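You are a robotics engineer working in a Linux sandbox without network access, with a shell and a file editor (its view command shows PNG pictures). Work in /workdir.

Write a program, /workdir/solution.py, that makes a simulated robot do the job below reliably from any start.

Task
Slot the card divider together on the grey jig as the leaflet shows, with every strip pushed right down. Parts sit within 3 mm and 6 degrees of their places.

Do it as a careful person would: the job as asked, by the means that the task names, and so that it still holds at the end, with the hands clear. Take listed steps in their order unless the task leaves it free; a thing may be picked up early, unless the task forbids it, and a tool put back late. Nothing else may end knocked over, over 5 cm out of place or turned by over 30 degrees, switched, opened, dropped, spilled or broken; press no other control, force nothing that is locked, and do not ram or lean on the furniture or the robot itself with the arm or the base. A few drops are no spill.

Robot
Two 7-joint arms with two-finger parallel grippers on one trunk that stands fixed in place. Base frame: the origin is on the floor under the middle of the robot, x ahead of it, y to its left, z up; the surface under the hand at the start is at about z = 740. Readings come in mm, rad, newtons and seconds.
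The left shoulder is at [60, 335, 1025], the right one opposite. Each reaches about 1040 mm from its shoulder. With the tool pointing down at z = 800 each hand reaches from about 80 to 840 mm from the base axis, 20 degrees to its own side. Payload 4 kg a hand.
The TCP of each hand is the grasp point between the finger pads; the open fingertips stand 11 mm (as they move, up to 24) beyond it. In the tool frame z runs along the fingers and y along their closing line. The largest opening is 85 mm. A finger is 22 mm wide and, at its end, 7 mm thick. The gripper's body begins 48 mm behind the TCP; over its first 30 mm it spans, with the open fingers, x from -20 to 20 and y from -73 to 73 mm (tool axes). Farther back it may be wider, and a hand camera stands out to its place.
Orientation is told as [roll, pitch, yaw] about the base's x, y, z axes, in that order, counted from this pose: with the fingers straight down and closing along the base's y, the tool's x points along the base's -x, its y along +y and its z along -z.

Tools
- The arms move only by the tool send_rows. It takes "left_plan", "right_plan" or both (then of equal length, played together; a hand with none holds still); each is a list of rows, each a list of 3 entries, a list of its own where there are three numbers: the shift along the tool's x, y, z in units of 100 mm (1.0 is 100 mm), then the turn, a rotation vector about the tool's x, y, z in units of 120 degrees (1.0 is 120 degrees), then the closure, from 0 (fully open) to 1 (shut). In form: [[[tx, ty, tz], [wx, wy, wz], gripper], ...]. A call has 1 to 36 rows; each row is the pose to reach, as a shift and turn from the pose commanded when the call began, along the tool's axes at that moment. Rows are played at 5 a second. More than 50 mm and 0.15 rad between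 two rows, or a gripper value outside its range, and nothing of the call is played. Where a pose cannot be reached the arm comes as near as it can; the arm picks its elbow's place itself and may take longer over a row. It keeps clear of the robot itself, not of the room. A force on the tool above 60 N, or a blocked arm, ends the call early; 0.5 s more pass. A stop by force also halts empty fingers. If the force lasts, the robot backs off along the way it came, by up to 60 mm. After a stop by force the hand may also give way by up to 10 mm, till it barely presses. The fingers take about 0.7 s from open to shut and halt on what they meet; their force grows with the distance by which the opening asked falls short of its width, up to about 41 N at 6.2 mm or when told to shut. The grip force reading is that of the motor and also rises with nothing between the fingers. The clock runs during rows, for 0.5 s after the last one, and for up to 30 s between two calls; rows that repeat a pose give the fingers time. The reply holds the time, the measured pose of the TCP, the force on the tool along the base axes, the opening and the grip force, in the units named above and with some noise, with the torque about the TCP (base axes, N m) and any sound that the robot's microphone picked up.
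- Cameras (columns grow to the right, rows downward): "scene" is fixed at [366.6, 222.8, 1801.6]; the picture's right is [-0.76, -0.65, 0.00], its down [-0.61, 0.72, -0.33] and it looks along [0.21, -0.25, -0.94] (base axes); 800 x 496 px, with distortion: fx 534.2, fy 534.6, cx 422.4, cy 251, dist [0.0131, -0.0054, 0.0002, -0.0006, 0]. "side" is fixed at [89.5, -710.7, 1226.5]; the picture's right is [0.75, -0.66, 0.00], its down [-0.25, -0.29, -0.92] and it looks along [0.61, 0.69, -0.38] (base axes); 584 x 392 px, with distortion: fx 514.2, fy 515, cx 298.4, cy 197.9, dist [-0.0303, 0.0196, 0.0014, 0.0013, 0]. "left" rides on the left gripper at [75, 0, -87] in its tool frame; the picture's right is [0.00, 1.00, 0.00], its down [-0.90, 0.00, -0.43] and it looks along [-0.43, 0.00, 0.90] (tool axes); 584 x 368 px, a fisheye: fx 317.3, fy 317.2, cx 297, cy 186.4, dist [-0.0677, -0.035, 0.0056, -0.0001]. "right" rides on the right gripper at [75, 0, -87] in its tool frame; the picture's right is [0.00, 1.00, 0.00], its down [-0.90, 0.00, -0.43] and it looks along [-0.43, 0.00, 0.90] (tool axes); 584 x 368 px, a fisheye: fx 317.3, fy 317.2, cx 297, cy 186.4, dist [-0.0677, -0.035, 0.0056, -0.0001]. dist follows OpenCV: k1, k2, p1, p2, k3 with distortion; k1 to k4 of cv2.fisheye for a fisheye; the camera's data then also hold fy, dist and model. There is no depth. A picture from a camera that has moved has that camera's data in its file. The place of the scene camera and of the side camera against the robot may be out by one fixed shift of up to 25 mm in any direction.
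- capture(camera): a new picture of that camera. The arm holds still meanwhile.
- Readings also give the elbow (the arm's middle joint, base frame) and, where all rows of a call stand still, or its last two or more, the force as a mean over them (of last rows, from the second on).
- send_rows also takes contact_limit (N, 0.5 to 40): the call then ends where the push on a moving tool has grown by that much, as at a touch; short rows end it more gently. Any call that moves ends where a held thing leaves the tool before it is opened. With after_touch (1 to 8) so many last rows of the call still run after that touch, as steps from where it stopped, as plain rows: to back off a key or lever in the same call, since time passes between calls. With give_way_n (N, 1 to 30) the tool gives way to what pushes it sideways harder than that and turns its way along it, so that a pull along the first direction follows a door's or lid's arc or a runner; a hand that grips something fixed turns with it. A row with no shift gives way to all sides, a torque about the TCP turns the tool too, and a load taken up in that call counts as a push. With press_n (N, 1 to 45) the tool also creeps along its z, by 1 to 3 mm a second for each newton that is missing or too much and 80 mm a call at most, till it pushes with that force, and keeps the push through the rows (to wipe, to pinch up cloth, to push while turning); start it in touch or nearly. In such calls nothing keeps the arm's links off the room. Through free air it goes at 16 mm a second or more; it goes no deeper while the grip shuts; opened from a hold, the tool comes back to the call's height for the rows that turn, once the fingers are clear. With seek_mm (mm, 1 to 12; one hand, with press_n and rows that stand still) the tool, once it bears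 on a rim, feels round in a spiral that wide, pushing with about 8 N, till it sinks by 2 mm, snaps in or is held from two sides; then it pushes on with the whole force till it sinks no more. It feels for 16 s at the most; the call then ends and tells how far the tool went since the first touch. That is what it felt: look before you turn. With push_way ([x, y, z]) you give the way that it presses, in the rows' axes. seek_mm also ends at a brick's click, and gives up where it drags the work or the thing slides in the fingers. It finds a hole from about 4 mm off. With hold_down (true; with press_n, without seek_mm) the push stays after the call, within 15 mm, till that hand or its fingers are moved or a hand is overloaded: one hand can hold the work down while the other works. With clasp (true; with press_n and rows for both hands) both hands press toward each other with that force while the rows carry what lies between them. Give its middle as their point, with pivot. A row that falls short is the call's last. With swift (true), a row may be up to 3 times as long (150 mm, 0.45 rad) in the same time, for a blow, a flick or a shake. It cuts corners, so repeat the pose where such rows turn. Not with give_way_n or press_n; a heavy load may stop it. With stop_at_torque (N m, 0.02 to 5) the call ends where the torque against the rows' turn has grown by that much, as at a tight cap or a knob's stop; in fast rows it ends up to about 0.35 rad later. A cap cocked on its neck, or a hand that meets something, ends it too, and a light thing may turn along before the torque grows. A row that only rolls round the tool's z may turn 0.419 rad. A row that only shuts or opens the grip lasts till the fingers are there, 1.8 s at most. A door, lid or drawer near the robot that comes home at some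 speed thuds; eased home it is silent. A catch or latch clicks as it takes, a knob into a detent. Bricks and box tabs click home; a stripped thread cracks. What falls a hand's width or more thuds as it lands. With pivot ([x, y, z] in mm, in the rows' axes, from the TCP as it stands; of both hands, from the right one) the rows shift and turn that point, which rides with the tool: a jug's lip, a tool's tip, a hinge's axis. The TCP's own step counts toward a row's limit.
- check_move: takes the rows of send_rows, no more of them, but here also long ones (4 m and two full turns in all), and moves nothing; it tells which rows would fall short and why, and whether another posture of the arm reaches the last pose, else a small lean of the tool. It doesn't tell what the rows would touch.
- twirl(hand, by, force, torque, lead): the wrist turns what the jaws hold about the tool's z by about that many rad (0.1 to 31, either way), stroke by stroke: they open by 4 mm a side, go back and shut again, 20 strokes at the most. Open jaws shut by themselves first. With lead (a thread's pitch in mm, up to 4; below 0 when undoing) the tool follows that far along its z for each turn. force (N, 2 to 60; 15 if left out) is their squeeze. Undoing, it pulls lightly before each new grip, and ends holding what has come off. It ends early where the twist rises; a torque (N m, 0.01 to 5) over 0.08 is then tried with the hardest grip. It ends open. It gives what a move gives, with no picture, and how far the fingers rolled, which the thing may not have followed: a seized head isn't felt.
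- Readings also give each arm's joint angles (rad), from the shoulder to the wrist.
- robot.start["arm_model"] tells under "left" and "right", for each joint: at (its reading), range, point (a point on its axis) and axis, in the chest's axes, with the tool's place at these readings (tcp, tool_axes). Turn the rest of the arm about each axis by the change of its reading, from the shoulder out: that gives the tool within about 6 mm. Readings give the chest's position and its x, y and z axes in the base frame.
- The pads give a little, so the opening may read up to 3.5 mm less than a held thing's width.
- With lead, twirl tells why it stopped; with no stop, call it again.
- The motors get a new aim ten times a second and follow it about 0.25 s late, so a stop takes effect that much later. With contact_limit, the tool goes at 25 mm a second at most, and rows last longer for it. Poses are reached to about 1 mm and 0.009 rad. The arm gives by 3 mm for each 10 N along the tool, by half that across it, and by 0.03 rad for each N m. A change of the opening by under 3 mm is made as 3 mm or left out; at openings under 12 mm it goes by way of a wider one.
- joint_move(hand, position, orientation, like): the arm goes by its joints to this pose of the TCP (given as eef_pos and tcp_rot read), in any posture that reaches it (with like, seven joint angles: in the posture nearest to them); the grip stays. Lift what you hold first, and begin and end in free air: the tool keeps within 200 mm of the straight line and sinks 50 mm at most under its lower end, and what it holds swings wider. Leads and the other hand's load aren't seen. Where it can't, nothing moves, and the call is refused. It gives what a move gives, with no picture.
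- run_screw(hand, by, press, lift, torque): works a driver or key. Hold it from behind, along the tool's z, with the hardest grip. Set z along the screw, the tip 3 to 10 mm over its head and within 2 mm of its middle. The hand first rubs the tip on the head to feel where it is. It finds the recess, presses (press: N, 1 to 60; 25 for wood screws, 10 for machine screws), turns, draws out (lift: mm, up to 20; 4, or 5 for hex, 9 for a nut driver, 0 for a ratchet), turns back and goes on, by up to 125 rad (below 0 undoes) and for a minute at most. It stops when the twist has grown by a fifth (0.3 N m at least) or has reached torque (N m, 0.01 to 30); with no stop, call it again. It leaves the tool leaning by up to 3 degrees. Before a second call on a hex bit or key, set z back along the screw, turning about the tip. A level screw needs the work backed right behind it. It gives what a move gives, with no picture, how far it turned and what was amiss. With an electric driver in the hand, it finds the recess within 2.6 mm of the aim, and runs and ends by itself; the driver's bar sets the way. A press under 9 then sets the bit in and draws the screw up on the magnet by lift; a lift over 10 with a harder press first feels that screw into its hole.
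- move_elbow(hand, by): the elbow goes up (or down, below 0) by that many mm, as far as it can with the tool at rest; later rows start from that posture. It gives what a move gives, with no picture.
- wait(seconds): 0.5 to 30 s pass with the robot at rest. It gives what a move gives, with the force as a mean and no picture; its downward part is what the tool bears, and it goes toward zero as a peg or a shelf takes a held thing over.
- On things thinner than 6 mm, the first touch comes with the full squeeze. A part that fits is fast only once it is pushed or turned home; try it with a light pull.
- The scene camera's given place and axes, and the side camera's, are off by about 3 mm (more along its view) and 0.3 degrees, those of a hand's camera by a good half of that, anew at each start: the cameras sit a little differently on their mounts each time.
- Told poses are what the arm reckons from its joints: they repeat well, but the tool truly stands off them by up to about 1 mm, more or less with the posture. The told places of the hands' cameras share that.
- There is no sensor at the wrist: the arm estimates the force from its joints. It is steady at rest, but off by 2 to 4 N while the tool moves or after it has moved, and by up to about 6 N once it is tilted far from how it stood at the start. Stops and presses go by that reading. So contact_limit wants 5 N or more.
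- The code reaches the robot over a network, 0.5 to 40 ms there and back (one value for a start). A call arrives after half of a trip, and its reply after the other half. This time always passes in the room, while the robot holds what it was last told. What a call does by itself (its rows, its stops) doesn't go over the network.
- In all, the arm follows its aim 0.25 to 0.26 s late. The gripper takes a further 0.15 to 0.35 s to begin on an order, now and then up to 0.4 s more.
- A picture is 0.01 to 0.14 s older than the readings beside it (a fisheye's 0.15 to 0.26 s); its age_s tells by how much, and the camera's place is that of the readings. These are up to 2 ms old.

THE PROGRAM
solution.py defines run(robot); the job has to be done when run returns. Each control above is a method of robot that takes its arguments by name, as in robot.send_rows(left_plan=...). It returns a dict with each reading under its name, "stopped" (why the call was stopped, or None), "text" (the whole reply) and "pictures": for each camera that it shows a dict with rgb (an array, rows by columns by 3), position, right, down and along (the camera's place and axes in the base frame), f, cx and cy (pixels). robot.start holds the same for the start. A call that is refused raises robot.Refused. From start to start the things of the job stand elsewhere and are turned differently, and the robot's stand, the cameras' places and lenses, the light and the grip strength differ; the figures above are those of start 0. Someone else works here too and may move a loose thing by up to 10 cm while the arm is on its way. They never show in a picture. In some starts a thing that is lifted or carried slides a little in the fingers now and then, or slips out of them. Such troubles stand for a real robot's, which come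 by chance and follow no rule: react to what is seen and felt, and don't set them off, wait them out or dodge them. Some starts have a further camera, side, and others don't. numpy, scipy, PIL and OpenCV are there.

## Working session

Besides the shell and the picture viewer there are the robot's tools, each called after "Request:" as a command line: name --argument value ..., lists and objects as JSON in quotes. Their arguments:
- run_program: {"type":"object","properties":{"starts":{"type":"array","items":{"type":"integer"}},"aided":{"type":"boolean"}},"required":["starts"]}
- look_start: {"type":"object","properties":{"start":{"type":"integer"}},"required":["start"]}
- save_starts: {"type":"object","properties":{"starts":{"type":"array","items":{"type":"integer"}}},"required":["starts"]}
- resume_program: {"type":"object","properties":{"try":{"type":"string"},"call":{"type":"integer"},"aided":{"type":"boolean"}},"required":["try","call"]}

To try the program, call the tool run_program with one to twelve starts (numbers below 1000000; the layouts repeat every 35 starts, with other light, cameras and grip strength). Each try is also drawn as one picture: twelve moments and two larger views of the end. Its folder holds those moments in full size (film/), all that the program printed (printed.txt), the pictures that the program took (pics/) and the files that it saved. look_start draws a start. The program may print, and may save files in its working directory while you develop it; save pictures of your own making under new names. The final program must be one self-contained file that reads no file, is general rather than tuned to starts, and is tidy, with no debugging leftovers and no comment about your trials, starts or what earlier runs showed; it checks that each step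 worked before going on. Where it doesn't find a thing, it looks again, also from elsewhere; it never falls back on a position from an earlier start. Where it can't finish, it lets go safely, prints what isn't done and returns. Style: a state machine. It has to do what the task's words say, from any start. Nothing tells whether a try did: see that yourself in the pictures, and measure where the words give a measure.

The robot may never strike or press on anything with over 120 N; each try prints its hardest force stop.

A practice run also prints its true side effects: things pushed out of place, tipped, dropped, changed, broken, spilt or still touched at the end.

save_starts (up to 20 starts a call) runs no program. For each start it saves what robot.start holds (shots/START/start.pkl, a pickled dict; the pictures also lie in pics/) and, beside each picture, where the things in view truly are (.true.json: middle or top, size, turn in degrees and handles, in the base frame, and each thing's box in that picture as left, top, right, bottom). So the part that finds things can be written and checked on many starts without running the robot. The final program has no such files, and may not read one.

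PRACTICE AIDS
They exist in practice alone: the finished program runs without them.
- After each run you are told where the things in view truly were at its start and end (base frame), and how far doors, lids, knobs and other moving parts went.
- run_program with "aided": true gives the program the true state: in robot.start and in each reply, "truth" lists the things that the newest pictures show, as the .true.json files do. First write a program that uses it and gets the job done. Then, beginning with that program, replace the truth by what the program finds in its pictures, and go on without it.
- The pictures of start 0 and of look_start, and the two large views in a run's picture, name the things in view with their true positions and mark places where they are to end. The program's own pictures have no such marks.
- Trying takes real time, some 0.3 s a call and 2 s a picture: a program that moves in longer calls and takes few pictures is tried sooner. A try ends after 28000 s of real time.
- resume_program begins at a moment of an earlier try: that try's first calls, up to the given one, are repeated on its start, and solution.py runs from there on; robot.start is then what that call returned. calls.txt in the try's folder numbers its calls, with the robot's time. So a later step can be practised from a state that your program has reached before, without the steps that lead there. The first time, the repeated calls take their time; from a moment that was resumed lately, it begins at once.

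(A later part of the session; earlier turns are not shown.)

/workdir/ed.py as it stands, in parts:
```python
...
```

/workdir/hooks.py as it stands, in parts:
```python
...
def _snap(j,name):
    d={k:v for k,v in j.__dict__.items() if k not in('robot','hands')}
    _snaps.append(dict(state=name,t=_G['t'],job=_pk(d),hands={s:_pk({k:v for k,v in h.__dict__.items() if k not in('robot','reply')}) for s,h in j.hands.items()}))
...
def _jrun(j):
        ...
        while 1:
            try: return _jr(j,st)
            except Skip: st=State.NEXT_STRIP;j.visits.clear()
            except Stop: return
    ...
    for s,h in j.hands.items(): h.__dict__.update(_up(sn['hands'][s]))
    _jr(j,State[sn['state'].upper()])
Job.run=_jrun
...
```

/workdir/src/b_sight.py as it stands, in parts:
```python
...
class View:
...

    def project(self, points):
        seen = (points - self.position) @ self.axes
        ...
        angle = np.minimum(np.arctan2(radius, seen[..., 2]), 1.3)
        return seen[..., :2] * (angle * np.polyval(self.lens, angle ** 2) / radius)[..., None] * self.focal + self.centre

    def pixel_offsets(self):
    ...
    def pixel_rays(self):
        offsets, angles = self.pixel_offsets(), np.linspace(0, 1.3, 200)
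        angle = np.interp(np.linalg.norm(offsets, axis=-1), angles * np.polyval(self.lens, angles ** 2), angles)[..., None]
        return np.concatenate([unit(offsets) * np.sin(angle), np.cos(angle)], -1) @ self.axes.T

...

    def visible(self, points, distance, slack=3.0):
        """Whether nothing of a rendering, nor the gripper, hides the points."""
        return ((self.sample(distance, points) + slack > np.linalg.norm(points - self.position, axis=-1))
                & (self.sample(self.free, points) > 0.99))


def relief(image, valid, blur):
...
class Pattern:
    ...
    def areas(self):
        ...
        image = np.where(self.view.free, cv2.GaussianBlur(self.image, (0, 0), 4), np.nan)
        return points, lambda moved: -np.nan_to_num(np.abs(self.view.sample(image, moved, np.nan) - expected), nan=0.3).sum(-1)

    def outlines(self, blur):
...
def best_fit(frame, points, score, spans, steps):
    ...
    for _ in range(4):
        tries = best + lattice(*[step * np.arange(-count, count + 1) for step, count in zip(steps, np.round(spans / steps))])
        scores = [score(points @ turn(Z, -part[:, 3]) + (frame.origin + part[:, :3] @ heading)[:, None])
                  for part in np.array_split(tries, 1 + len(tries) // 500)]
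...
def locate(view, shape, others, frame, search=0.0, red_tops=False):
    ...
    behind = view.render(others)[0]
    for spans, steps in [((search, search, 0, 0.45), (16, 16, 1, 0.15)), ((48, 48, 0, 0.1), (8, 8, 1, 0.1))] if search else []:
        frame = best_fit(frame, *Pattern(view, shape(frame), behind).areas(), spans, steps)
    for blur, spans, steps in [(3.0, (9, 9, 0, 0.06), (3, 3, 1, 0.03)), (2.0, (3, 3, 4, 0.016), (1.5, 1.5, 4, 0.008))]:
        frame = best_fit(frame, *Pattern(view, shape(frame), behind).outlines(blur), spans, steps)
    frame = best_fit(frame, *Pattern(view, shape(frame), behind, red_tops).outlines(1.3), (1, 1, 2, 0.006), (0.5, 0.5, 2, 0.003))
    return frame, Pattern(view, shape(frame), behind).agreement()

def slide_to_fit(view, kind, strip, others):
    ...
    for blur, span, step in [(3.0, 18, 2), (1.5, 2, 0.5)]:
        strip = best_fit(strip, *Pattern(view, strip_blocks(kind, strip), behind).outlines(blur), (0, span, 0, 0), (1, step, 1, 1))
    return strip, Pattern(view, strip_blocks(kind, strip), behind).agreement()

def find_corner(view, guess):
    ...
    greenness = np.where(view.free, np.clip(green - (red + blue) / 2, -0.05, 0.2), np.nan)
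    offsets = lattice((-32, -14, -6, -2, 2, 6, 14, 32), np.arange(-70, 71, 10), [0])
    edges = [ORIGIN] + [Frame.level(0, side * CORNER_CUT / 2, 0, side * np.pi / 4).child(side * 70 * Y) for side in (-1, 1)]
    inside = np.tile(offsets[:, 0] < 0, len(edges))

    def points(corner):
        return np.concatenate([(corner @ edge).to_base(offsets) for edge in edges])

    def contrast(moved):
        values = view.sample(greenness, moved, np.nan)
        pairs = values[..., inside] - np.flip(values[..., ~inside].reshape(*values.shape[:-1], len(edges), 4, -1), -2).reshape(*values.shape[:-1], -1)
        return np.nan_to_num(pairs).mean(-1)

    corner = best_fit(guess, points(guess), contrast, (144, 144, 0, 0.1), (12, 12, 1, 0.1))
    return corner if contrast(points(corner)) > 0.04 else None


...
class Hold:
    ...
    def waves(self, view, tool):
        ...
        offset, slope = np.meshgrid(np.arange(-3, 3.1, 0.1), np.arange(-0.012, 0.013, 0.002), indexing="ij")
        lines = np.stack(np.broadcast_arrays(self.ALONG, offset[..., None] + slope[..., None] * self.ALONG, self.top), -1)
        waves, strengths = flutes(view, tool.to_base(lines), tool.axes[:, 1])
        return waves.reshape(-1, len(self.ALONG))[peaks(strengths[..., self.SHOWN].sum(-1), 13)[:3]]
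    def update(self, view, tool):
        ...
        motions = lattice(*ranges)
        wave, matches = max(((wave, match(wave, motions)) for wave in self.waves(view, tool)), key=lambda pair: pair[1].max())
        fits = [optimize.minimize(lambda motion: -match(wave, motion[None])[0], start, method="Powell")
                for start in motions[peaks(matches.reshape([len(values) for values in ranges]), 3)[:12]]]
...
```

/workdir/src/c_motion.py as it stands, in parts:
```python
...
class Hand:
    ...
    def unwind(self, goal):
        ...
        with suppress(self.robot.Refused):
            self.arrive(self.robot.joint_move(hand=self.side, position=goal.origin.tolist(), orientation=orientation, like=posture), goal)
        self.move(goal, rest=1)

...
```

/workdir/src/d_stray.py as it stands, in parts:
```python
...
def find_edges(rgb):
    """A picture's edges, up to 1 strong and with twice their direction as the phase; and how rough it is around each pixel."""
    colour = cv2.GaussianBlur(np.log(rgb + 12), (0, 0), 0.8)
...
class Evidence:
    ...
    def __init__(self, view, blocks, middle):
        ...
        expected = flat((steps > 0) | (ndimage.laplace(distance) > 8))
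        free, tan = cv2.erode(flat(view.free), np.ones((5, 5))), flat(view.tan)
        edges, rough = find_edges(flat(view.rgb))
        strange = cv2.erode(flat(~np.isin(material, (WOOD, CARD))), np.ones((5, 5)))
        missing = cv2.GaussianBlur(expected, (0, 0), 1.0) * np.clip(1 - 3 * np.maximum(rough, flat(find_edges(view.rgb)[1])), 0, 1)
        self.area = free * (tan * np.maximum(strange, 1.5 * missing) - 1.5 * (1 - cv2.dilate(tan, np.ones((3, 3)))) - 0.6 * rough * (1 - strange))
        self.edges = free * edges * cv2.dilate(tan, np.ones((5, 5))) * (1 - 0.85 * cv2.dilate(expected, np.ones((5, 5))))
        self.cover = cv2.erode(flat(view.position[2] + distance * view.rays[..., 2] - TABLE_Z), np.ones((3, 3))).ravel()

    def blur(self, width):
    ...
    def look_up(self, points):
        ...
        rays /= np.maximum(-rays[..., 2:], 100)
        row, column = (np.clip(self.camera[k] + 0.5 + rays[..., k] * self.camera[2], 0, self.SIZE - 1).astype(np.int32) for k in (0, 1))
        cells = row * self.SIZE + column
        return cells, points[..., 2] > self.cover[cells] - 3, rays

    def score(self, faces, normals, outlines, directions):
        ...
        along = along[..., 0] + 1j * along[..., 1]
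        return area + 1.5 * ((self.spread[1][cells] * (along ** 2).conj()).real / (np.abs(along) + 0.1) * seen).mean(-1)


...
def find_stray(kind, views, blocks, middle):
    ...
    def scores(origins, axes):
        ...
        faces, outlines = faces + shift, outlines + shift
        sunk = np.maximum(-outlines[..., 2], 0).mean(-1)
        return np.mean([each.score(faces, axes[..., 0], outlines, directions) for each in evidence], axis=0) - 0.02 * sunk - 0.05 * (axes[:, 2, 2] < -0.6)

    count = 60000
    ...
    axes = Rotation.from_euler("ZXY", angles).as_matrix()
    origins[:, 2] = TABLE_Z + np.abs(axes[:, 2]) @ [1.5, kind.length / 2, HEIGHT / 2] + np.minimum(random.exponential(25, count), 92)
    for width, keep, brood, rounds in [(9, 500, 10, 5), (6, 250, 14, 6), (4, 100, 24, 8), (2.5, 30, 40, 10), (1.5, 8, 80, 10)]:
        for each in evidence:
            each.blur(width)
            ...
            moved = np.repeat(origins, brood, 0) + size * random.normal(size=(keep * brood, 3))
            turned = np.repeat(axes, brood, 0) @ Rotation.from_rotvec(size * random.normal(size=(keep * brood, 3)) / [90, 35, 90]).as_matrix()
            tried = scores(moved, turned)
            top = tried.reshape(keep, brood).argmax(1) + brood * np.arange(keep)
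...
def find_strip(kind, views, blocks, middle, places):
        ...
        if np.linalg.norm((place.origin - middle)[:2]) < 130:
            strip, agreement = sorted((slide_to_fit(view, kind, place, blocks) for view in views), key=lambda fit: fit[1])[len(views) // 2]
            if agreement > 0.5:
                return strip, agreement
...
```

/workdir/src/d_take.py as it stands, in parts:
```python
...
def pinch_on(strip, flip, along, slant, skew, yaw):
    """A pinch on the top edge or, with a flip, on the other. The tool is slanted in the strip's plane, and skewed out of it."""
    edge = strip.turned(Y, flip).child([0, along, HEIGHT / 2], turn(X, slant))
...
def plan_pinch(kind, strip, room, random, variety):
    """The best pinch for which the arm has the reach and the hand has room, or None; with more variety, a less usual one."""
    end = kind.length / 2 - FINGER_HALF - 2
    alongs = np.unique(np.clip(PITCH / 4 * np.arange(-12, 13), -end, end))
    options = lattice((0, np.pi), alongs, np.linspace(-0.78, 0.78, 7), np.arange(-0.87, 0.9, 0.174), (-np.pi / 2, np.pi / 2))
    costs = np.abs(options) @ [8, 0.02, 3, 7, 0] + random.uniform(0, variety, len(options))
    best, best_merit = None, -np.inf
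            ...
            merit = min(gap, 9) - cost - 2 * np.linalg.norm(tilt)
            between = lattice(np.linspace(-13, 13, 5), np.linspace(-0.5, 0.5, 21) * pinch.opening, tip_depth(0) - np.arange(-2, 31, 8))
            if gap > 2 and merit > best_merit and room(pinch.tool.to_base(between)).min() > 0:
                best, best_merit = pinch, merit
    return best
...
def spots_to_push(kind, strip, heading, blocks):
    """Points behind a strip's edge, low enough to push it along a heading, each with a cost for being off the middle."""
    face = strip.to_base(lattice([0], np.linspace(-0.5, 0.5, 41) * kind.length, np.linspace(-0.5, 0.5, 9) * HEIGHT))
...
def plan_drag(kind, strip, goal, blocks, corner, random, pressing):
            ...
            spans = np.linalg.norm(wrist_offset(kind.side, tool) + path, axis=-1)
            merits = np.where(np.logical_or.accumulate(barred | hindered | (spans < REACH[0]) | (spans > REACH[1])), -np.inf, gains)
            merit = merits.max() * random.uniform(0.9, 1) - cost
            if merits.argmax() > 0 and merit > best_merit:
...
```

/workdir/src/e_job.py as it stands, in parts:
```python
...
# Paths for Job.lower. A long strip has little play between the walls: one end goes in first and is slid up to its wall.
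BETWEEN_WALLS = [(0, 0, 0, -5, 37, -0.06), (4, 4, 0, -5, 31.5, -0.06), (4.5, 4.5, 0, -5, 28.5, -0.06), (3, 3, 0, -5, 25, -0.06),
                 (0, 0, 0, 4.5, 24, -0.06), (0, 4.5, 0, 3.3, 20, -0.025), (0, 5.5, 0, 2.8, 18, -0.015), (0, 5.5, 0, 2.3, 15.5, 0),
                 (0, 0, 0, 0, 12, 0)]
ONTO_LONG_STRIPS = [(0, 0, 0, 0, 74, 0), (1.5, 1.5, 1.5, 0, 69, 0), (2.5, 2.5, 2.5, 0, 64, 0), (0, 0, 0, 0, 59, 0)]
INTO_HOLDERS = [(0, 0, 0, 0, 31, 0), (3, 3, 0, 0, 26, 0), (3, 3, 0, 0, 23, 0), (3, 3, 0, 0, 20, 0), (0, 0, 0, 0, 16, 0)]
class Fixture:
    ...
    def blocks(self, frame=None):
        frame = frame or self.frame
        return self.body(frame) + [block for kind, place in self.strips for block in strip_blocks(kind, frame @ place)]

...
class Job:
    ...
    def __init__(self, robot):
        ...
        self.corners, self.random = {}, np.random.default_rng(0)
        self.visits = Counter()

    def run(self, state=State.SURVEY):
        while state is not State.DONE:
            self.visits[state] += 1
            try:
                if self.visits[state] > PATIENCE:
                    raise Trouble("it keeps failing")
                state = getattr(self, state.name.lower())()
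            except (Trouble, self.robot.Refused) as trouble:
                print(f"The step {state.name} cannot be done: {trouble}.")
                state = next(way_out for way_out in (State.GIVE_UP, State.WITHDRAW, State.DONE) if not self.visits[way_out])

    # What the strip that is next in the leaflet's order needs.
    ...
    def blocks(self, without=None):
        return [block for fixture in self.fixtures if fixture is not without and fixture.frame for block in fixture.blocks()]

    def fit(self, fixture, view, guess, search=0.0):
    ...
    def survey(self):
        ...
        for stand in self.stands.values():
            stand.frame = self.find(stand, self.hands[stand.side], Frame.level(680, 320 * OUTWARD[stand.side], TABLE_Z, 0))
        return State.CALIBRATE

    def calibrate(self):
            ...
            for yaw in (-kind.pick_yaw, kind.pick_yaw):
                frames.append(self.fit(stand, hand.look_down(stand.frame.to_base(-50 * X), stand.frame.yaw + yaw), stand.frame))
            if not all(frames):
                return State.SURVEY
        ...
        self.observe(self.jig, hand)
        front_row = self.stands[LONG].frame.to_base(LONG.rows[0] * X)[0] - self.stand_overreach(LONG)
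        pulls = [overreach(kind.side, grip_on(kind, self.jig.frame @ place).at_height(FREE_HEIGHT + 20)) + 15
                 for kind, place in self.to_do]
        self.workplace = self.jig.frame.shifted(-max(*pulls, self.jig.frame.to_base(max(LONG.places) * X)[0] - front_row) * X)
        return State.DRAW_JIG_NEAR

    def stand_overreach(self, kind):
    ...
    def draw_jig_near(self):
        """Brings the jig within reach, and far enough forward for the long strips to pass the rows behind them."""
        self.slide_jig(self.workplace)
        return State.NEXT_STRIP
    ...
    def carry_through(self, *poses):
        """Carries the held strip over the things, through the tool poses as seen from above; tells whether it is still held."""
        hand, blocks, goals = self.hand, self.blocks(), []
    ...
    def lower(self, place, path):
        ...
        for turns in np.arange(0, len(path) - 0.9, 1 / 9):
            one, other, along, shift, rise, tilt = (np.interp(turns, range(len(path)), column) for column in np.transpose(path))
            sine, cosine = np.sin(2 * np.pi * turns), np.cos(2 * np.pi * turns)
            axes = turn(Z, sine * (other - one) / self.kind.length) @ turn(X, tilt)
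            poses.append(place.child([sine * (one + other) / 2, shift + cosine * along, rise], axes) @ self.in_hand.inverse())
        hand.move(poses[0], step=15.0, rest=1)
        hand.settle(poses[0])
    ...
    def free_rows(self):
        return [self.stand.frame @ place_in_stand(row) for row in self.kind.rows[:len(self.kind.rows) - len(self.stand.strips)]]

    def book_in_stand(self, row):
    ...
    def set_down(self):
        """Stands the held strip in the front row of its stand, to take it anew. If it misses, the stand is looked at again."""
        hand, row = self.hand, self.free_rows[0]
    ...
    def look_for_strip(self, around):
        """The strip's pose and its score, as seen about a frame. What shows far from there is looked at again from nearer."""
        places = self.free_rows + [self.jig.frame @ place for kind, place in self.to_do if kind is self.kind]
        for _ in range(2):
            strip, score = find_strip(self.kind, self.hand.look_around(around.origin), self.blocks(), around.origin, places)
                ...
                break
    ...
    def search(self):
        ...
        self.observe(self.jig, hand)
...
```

```bash
cd /workdir; cat > e.py <<'E'
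from ed import sub
# ---- sight
sub('b','''        return seen[..., :2] * (angle * np.polyval(self.lens, angle ** 2) / radius)[..., None] * self.focal + self.centre
''','''        return seen[..., :2] * (self.distorted(angle) / radius)[..., None] * self.focal + self.centre
''')
sub('b','''    def project(self, points):''','''    def distorted(self, angle):
        return angle * np.polyval(self.lens, angle ** 2)

    def project(self, points):''')
sub('b','''np.interp(np.linalg.norm(offsets, axis=-1), angles * np.polyval(self.lens, angles ** 2), angles)''','''np.interp(np.linalg.norm(offsets, axis=-1), self.distorted(angles), angles)''')
sub('b','''
    def visible(self, points, distance, slack=3.0):
        """Whether nothing of a rendering, nor the gripper, hides the points."""
        return ((self.sample(distance, points) + slack > np.linalg.norm(points - self.position, axis=-1))
                & (self.sample(self.free, points) > 0.99))
''','')
sub('b','''        return points, lambda moved: -np.nan_to_num(np.abs(self.view.sample(image, moved, np.nan) - expected), nan=0.3).sum(-1)
''','''
        def score(moved):
            return -np.nan_to_num(np.abs(self.view.sample(image, moved, np.nan) - expected), nan=0.3).sum(-1)

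        return points, score
''')
sub('b','''        tries = best + lattice(*[step * np.arange(-count, count + 1) for step, count in zip(steps, np.round(spans / steps))])
''','''        tries = best + steps * lattice(*[np.arange(-count, count + 1) for count in np.round(spans / steps)])
''')
sub('b','''    for spans, steps in [((search, search, 0, 0.45), (16, 16, 1, 0.15)), ((48, 48, 0, 0.1), (8, 8, 1, 0.1))] if search else []:
        frame = best_fit(frame, *Pattern(view, shape(frame), behind).areas(), spans, steps)
''','''    if search:
        for spans, steps in [((search, search, 0, 0.45), (16, 16, 1, 0.15)), ((48, 48, 0, 0.1), (8, 8, 1, 0.1))]:
            frame = best_fit(frame, *Pattern(view, shape(frame), behind).areas(), spans, steps)
''')
sub('b','''    frame = best_fit(frame, *Pattern(view, shape(frame), behind, red_tops).outlines(1.3), (1, 1, 2, 0.006), (0.5, 0.5, 2, 0.003))
''','''    finest = Pattern(view, shape(frame), behind, red_tops).outlines(1.3)
    frame = best_fit(frame, *finest, (1, 1, 2, 0.006), (0.5, 0.5, 2, 0.003))
''')
sub('b','''        strip = best_fit(strip, *Pattern(view, strip_blocks(kind, strip), behind).outlines(blur), (0, span, 0, 0), (1, step, 1, 1))
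''','''        outlines = Pattern(view, strip_blocks(kind, strip), behind).outlines(blur)
        strip = best_fit(strip, *outlines, (0, span, 0, 0), (1, step, 1, 1))
''')
sub('b','''    offsets = lattice((-32, -14, -6, -2, 2, 6, 14, 32), np.arange(-70, 71, 10), [0])
    edges = [ORIGIN] + [Frame.level(0, side * CORNER_CUT / 2, 0, side * np.pi / 4).child(side * 70 * Y) for side in (-1, 1)]
    inside = np.tile(offsets[:, 0] < 0, len(edges))

    def points(corner):
        return np.concatenate([(corner @ edge).to_base(offsets) for edge in edges])

    def contrast(moved):
        values = view.sample(greenness, moved, np.nan)
        pairs = values[..., inside] - np.flip(values[..., ~inside].reshape(*values.shape[:-1], len(edges), 4, -1), -2).reshape(*values.shape[:-1], -1)
        return np.nan_to_num(pairs).mean(-1)

    corner = best_fit(guess, points(guess), contrast, (144, 144, 0, 0.1), (12, 12, 1, 0.1))
    return corner if contrast(points(corner)) > 0.04 else None
''','''    edges = [ORIGIN] + [Frame.level(0, side * CORNER_CUT / 2, 0, side * np.pi / 4).child(side * 70 * Y)
                        for side in (-1, 1)]
    offsets = lattice((2, 6, 14, 32), np.arange(-70, 71, 10), [0])
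    points = np.concatenate([edge.to_base(offsets * [side, 1, 1]) for side in (-1, 1) for edge in edges])

    def contrast(moved):
        inside, outside = np.split(view.sample(greenness, moved, np.nan), 2, axis=-1)
        return np.nan_to_num(inside - outside).mean(-1)

    corner = best_fit(guess, guess.to_base(points), contrast, (144, 144, 0, 0.1), (12, 12, 1, 0.1))
    return corner if contrast(corner.to_base(points)) > 0.04 else None
''')
sub('b','''        lines = np.stack(np.broadcast_arrays(self.ALONG, offset[..., None] + slope[..., None] * self.ALONG, self.top), -1)
''','''        across = offset[..., None] + slope[..., None] * self.ALONG
        lines = np.stack(np.broadcast_arrays(self.ALONG, across, self.top), -1)
''')
sub('b','''        wave, matches = max(((wave, match(wave, motions)) for wave in self.waves(view, tool)), key=lambda pair: pair[1].max())
''','''        candidates = [(wave, match(wave, motions)) for wave in self.waves(view, tool)]
        wave, matches = max(candidates, key=lambda candidate: candidate[1].max())
''')
# ---- motion
sub('c','''            self.arrive(self.robot.joint_move(hand=self.side, position=goal.origin.tolist(), orientation=orientation, like=posture), goal)
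''','''            reply = self.robot.joint_move(hand=self.side, position=goal.origin.tolist(),
                                          orientation=orientation, like=posture)
            self.arrive(reply, goal)
''')
# ---- stray
sub('d','''    """A picture's edges, up to 1 strong and with twice their direction as the phase; and how rough it is around each pixel."""''','''    """A picture's edges, up to 1 strong and with twice their direction as the phase, and its roughness."""''')
sub('d','''        strange = cv2.erode(flat(~np.isin(material, (WOOD, CARD))), np.ones((5, 5)))
        missing = cv2.GaussianBlur(expected, (0, 0), 1.0) * np.clip(1 - 3 * np.maximum(rough, flat(find_edges(view.rgb)[1])), 0, 1)
        self.area = free * (tan * np.maximum(strange, 1.5 * missing) - 1.5 * (1 - cv2.dilate(tan, np.ones((3, 3)))) - 0.6 * rough * (1 - strange))
        self.edges = free * edges * cv2.dilate(tan, np.ones((5, 5))) * (1 - 0.85 * cv2.dilate(expected, np.ones((5, 5))))
        self.cover = cv2.erode(flat(view.position[2] + distance * view.rays[..., 2] - TABLE_Z), np.ones((3, 3))).ravel()
''','''        strange = cv2.erode(flat(~np.isin(material, (WOOD, CARD))), wide)
        smooth = np.clip(1 - 3 * np.maximum(rough, flat(find_edges(view.rgb)[1])), 0, 1)
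        missing = cv2.GaussianBlur(expected, (0, 0), 1.0) * smooth
        doubt = 1.5 * (1 - cv2.dilate(tan, narrow)) + 0.6 * rough * (1 - strange)
        self.area = free * (tan * np.maximum(strange, 1.5 * missing) - doubt)
        self.edges = free * edges * cv2.dilate(tan, wide) * (1 - 0.85 * cv2.dilate(expected, wide))
        self.cover = cv2.erode(flat(view.position[2] + distance * view.rays[..., 2] - TABLE_Z), narrow).ravel()
''')
sub('d','''        free, tan = cv2.erode(flat(view.free), np.ones((5, 5))), flat(view.tan)
''','''        narrow, wide = np.ones((3, 3)), np.ones((5, 5))
        free, tan = cv2.erode(flat(view.free), wide), flat(view.tan)
''')
sub('d','''        row, column = (np.clip(self.camera[k] + 0.5 + rays[..., k] * self.camera[2], 0, self.SIZE - 1).astype(np.int32) for k in (0, 1))
''','''        row, column = (np.clip(self.camera[k] + 0.5 + rays[..., k] * self.camera[2], 0, self.SIZE - 1).astype(np.int32)
                       for k in (0, 1))
''')
sub('d','''        return area + 1.5 * ((self.spread[1][cells] * (along ** 2).conj()).real / (np.abs(along) + 0.1) * seen).mean(-1)
''','''        aligned = (self.spread[1][cells] * (along ** 2).conj()).real / (np.abs(along) + 0.1)
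        return area + 1.5 * (aligned * seen).mean(-1)
''')
sub('d','''        sunk = np.maximum(-outlines[..., 2], 0).mean(-1)
        return np.mean([each.score(faces, axes[..., 0], outlines, directions) for each in evidence], axis=0) - 0.02 * sunk - 0.05 * (axes[:, 2, 2] < -0.6)
''','''        seen = np.mean([each.score(faces, axes[..., 0], outlines, directions) for each in evidence], axis=0)
        sunk, upside_down = np.maximum(-outlines[..., 2], 0).mean(-1), axes[:, 2, 2] < -0.6
        return seen - 0.02 * sunk - 0.05 * upside_down
''')
sub('d','''    origins[:, 2] = TABLE_Z + np.abs(axes[:, 2]) @ [1.5, kind.length / 2, HEIGHT / 2] + np.minimum(random.exponential(25, count), 92)
    for width, keep, brood, rounds in [(9, 500, 10, 5), (6, 250, 14, 6), (4, 100, 24, 8), (2.5, 30, 40, 10), (1.5, 8, 80, 10)]:
''','''    resting = TABLE_Z + np.abs(axes[:, 2]) @ [THICKNESS, kind.length, HEIGHT] / 2
    origins[:, 2] = resting + np.minimum(random.exponential(25, count), 92)
    stages = [(9, 500, 10, 5), (6, 250, 14, 6), (4, 100, 24, 8), (2.5, 30, 40, 10), (1.5, 8, 80, 10)]
    for width, keep, brood, rounds in stages:
''')
sub('d','''            turned = np.repeat(axes, brood, 0) @ Rotation.from_rotvec(size * random.normal(size=(keep * brood, 3)) / [90, 35, 90]).as_matrix()
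''','''            twists = Rotation.from_rotvec(size * random.normal(size=(keep * brood, 3)) / [90, 35, 90])
            turned = np.repeat(axes, brood, 0) @ twists.as_matrix()
''')
sub('d','''            strip, agreement = sorted((slide_to_fit(view, kind, place, blocks) for view in views), key=lambda fit: fit[1])[len(views) // 2]
''','''            fits = sorted((slide_to_fit(view, kind, place, blocks) for view in views), key=lambda fit: fit[1])
            strip, agreement = fits[len(fits) // 2]
''')
# ---- take
sub('t','''    """A pinch on the top edge or, with a flip, on the other. The tool is slanted in the strip's plane, and skewed out of it."""''','''    """A pinch on the top edge or, flipped, on the other; slanted within the strip's plane and skewed out of it."""''')
sub('t','''    """The best pinch for which the arm has the reach and the hand has room, or None; with more variety, a less usual one."""''','''    """The best pinch that the arm reaches and the hand has room for, or None; with more variety, a less usual one."""''')
sub('t','''    options = lattice((0, np.pi), alongs, np.linspace(-0.78, 0.78, 7), np.arange(-0.87, 0.9, 0.174), (-np.pi / 2, np.pi / 2))
''','''    slants, skews = np.linspace(-0.78, 0.78, 7), np.linspace(-0.87, 0.87, 11)
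    options = lattice((0, np.pi), alongs, slants, skews, (-np.pi / 2, np.pi / 2))
''')
sub('t','''            between = lattice(np.linspace(-13, 13, 5), np.linspace(-0.5, 0.5, 21) * pinch.opening, tip_depth(0) - np.arange(-2, 31, 8))
''','''            between = lattice(np.linspace(-13, 13, 5), np.linspace(-0.5, 0.5, 21) * pinch.opening,
                              tip_depth(0) - np.arange(-2, 31, 8))
''')
sub('t','''    """Points behind a strip's edge, low enough to push it along a heading, each with a cost for being off the middle."""''','''    """Points behind a strip's edge from which to push it along a heading, each with a cost for being off the middle."""''')
sub('t','''            merits = np.where(np.logical_or.accumulate(barred | hindered | (spans < REACH[0]) | (spans > REACH[1])), -np.inf, gains)
''','''            ended = np.logical_or.accumulate(barred | hindered | (spans < REACH[0]) | (spans > REACH[1]))
            merits = np.where(ended, -np.inf, gains)
''')
# ---- job
sub('e','''BETWEEN_WALLS = [(0, 0, 0, -5, 37, -0.06), (4, 4, 0, -5, 31.5, -0.06), (4.5, 4.5, 0, -5, 28.5, -0.06), (3, 3, 0, -5, 25, -0.06),
                 (0, 0, 0, 4.5, 24, -0.06), (0, 4.5, 0, 3.3, 20, -0.025), (0, 5.5, 0, 2.8, 18, -0.015), (0, 5.5, 0, 2.3, 15.5, 0),
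                 (0, 0, 0, 0, 12, 0)]
''','''BETWEEN_WALLS = [(0, 0, 0, -5, 37, -0.06), (4, 4, 0, -5, 31.5, -0.06), (4.5, 4.5, 0, -5, 28.5, -0.06),
                 (3, 3, 0, -5, 25, -0.06), (0, 0, 0, 4.5, 24, -0.06), (0, 4.5, 0, 3.3, 20, -0.025),
                 (0, 5.5, 0, 2.8, 18, -0.015), (0, 5.5, 0, 2.3, 15.5, 0), (0, 0, 0, 0, 12, 0)]
''')
sub('e','''        self.visits = Counter()

    def run(self, state=State.SURVEY):
        while state is not State.DONE:
            self.visits[state] += 1
            try:
                if self.visits[state] > PATIENCE:
                    raise Trouble("it keeps failing")
                state = getattr(self, state.name.lower())()
            except (Trouble, self.robot.Refused) as trouble:
                print(f"The step {state.name} cannot be done: {trouble}.")
                state = next(way_out for way_out in (State.GIVE_UP, State.WITHDRAW, State.DONE) if not self.visits[way_out])
''','''        self.state, self.visits = State.SURVEY, Counter()

    def run(self):
        while self.state is not State.DONE:
            self.visits[self.state] += 1
            try:
                if self.visits[self.state] > PATIENCE:
                    raise Trouble("it keeps failing")
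                self.state = getattr(self, self.state.name.lower())()
            except (Trouble, self.robot.Refused) as trouble:
                print(f"The step {self.state.name} cannot be done: {trouble}.")
                ways_out = State.GIVE_UP, State.WITHDRAW, State.DONE
                self.state = next(state for state in ways_out if not self.visits[state])
        self.report()

    def report(self):
        for kind, count in Counter(kind for kind, _ in self.to_do).items():
            print(f"Not done: {count} of the {kind.name} strips still have to be slotted in.")
        for fixture in self.fixtures:
            if fixture.home and not fixture.frame.near(fixture.home, 45.0, 0.5):
                print(f"Not done: the {fixture.name} is not back in its place.")
''')
sub('e','''        return [block for fixture in self.fixtures if fixture is not without and fixture.frame for block in fixture.blocks()]
''','''        found = [fixture for fixture in self.fixtures if fixture.frame and fixture is not without]
        return [part for fixture in found for part in fixture.blocks()]
''')
sub('e','''[block for kind, place in self.strips for block in strip_blocks(kind, frame @ place)]''','''[part for kind, place in self.strips for part in strip_blocks(kind, frame @ place)]''')
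sub('e','''            stand.frame = self.find(stand, self.hands[stand.side], Frame.level(680, 320 * OUTWARD[stand.side], TABLE_Z, 0))
''','''            ahead_of_shoulder = Frame.level(680, 320 * OUTWARD[stand.side], TABLE_Z, 0)
            stand.frame = self.find(stand, self.hands[stand.side], ahead_of_shoulder)
''')
sub('e','''                frames.append(self.fit(stand, hand.look_down(stand.frame.to_base(-50 * X), stand.frame.yaw + yaw), stand.frame))
''','''                view = hand.look_down(stand.frame.to_base(-50 * X), stand.frame.yaw + yaw)
                frames.append(self.fit(stand, view, stand.frame))
''')
sub('e','''        front_row = self.stands[LONG].frame.to_base(LONG.rows[0] * X)[0] - self.stand_overreach(LONG)
        pulls = [overreach(kind.side, grip_on(kind, self.jig.frame @ place).at_height(FREE_HEIGHT + 20)) + 15
                 for kind, place in self.to_do]
        self.workplace = self.jig.frame.shifted(-max(*pulls, self.jig.frame.to_base(max(LONG.places) * X)[0] - front_row) * X)
        return State.DRAW_JIG_NEAR
''','''        self.workplace = self.jig.frame.shifted(-self.jig_overreach() * X)
        return State.DRAW_JIG_NEAR

    def jig_overreach(self):
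        """How far the jig has to come forward to be within reach, and for the long strips to pass the rows behind."""
        front_row = self.stands[LONG].frame.to_base(LONG.rows[0] * X)[0] - self.stand_overreach(LONG)
        pulls = [overreach(kind.side, grip_on(kind, self.jig.frame @ place).at_height(FREE_HEIGHT + 20)) + 15
                 for kind, place in self.to_do]
        return max(*pulls, self.jig.frame.to_base(max(LONG.places) * X)[0] - front_row)
''')
sub('e','''        """Brings the jig within reach, and far enough forward for the long strips to pass the rows behind them."""
''','''        """Slides the jig toward the place where the work is done; the next state looks at how far it has come."""
''')
sub('e','''        """Carries the held strip over the things, through the tool poses as seen from above; tells whether it is still held."""''','''        """Carries the strip over the things, through tool poses as seen from above; tells whether it is still held."""''')
sub('e','''            one, other, along, shift, rise, tilt = (np.interp(turns, range(len(path)), column) for column in np.transpose(path))
''','''            one, other, along, shift, rise, tilt = (np.interp(turns, range(len(path)), column) for column in zip(*path))
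''')
sub('e','''            poses.append(place.child([sine * (one + other) / 2, shift + cosine * along, rise], axes) @ self.in_hand.inverse())
''','''            strip = place.child([sine * (one + other) / 2, shift + cosine * along, rise], axes)
            poses.append(strip @ self.in_hand.inverse())
''')
sub('e','''        return [self.stand.frame @ place_in_stand(row) for row in self.kind.rows[:len(self.kind.rows) - len(self.stand.strips)]]
''','''        count = len(self.kind.rows) - len(self.stand.strips)
        return [self.stand.frame @ place_in_stand(row) for row in self.kind.rows[:count]]
''')
sub('e','''        """Stands the held strip in the front row of its stand, to take it anew. If it misses, the stand is looked at again."""''','''        """Stands the held strip in its stand's front row, to take it anew. After a miss it looks at the stand again."""''')
sub('e','''        """The strip's pose and its score, as seen about a frame. What shows far from there is looked at again from nearer."""''','''        """The strip's pose and score, as seen about a frame. What shows far from there is looked at from nearer."""''')
sub('e','''            strip, score = find_strip(self.kind, self.hand.look_around(around.origin), self.blocks(), around.origin, places)
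''','''            views = self.hand.look_around(around.origin)
            strip, score = find_strip(self.kind, views, self.blocks(), around.origin, places)
''')
sub('e','''        finds = []
        for around in (self.strip, self.yard, self.stand.frame, self.jig.frame, self.jig.frame.shifted(-170 * X), self.jig.home):
''','''        finds, before_jig = [], self.jig.frame.shifted(-170 * X)
        for around in (self.strip, self.yard, self.stand.frame, self.jig.frame, before_jig, self.jig.home):
''')
sub('e','''        """Takes the strip by its faces, as it lies. If there is no room for that, it is dragged toward the open table."""''','''        """Takes the strip by its faces, as it lies. Where there is no room for that, it is dragged into the open."""''')
sub('e','''        """Works a strip that lies flat along the table's side, top edge outward, till its end stands out over the corner."""''','''        """Works a flat strip to the table's corner, top edge outward, till its end stands out over the cut."""''')
sub('e','''        strip, agreement = max((locate(view, partial(strip_blocks, kind), self.blocks(), guess, 48.0) for guess in guesses),
                               key=lambda fit: fit[1])
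''','''        fits = [locate(view, partial(strip_blocks, kind), self.blocks(), guess, 48.0) for guess in guesses]
        strip, agreement = max(fits, key=lambda fit: fit[1])
''')
sub('e','''            if heights_under(strip.origin, self.blocks(), kind.length / 2 + 5) == TABLE_Z and corner.to_local(strip.origin)[0] < -80:
''','''            in_the_open = heights_under(strip.origin, self.blocks(), kind.length / 2 + 5) == TABLE_Z
            if in_the_open and corner.to_local(strip.origin)[0] < -80:
''')
sub('e','''        print(f"Not done: {len(self.to_do)} strips are not in their places.")
''','')
sub('h','''            try: return _jr(j,st)
''','''            try: j.state=st;return _jr(j)
''')
sub('h','''    _jr(j,State[sn['state'].upper()])''','''    j.state=State[sn['state'].upper()];_jr(j)''')
sub('h',"if k not in('robot','hands')}","if k not in('robot','hands','state')}")
E
python e.py; python lint.py 120; grep -n "^def\|^import\|sys.argv" bench.py | head -20
```

```text
used once: ['__matmul__', 'calibrate', 'carry', 'draw_jig_near', 'give_up', 'next_strip', 'put_back', 'slide_out', 'survey', 'verify', 'withdraw']
1524 lines; over 120: 0 over 130: 0
2:import os;os.environ['OMP_NUM_THREADS']=os.environ['OPENBLAS_NUM_THREADS']='1'
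6:def case(f):
14:def one(f):
19:def show(R):
25:    F=[f for f in sorted(glob.glob('bench/*.pkl')) if len(sys.argv)<3 or any(a in f for a in sys.argv[2:])]
27:    pickle.dump(R,open('bench_%s.pkl'%sys.argv[1],'wb'));show(R)
```

```bash
cd /workdir; cat > t30.py <<'E'
import pickle,types,sys,numpy as np
def load(d):
    m=types.ModuleType(d);sys.modules[d]=m
    exec(''.join(open(d+'/'+f).read() for f in('a_base.py','b_sight.py','c_motion.py','d_stray.py','d_take.py','e_job.py')),m.__dict__);return m
sh=pickle.load(open('runs/056_start449/shots.pkl','rb'))
res=[]
for m in (load('old/src_ctx9b'),load('src')):
    def view(i):
        s=sh[i];h=types.SimpleNamespace(tool=m.Frame(s['at'],s['axes']),camera_shift=s['shift'],width=s['width'],gains=m.white_balance([x for x in sh if x['side']==s['side']][0]['pic']['rgb']));return m.View(s['pic'],h)
    def blocks(i,which):
        B=[]
        for k,((f,st),body) in enumerate(zip(sh[i]['fix'],(m.partial(m.stand_blocks,m.LONG),m.partial(m.stand_blocks,m.SHORT),m.jig_blocks))):
            if k in which: F=m.Frame(*f);B+=body(F)+[b for n,o,a in st for b in m.strip_blocks(m.LONG if n=='long' else m.SHORT,F@m.Frame(o,a))]
        return B
    out=[]
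    i=[k for k,s in enumerate(sh) if s['tag']=='next_strip'][0]
    f,a=m.locate(view(i),m.jig_blocks,blocks(i,(0,1)),m.Frame(*sh[i]['fix'][2][0]).shifted([40,-30,0]),200.,True);out+=[*f.origin,f.yaw,a]
    i=[k for k,s in enumerate(sh) if s['tag']=='slide_out'][0];o=m.OUTWARD[sh[i]['side']]
    g=m.Frame.level(*(sh[i]['fix'][0 if o>0 else 1][0][0]+[-390,240*o,0]),o*0.75*np.pi);f=m.find_corner(view(i),g);out+=[*f.origin,f.yaw]
    i=[k for k,s in enumerate(sh) if s['tag']=='search'][2];V=[view(k) for k in range(i,i+5)];B=blocks(i,(0,1,2))
    f,a=m.find_stray(m.LONG,V,B,V[-1].position*[1,1,0]+[0,0,740]);out+=[*f.origin,f.yaw,a]
    p=m.plan_pinch(m.LONG,f,m.partial(m.clearance,blocks=B),np.random.default_rng(0),1);out+=[*p.tool.origin] if p else [0,0,0]
    s=m.plan_drag(m.LONG,f,np.array([420.,310,740]),B,None,np.random.default_rng(0),False);out+=[*s.shift] if s else [0,0,0]
    res.append(out)
np.set_printoptions(precision=3,suppress=True,linewidth=200);print(np.array(res));print(np.abs(np.diff(res,axis=0)).max())
E
python t30.py; ./mk.sh; cp -r src old/src_ctx9c; grep -n -i -E "open\(|pickle|truth|debug|start [0-9]|trial|earlier" solution.py; grep -n "#" solution.py | cut -c1-140
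```

```text
[[ 520.546  -34.03   739.25    -0.006    0.6    306.213 -558.239  740.      -2.344  637.177  276.953  778.687    0.179    0.608  636.155  276.872  819.095  -48.17    26.378    0.   ]
 [ 520.546  -34.03   739.25    -0.006    0.6    306.213 -558.239  740.      -2.344  637.177  276.953  778.687    0.179    0.608  636.155  276.872  819.095  -48.17    26.378    0.   ]]
0.0
1523 solution.py
19:# ---------------------------------------------------------------- the parts
62:# ---------------------------------------------------------------- the robot
79:# ---------------------------------------------------------------- geometry
188:# ---------------------------------------------------------------- shapes
309:# ---------------------------------------------------------------- seeing
565:# ---------------------------------------------------------------- moving
627:            self.aim = self.tool  # A press or a stop has shifted the arm's own aim.
702:# ---------------------------------------------------------------- finding a strip that has fallen
836:# ---------------------------------------------------------------- getting hold of a strip that has fallen
938:# ---------------------------------------------------------------- the job
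945:# Paths for Job.lower. A long strip has little play between the walls: one end goes in first and is slid up to its wall.
1024:    # What the strip that is next in the leaflet's order needs.
1047:    # Looking at the jig and the stands.
1089:    # Getting ready.
1172:    # Slotting the strips in.
1290:    # Getting a strip back that has slipped.
1386:            hand.feel(pinch.tool)  # More than one strip has come along.
1480:    # Tidying up.
```

```bash
cd /workdir; md5sum solution.py; cp solution.py old/final_9c.py
```

```text
b4d3c4d439615f51bc6cf8462e96be65  solution.py
```

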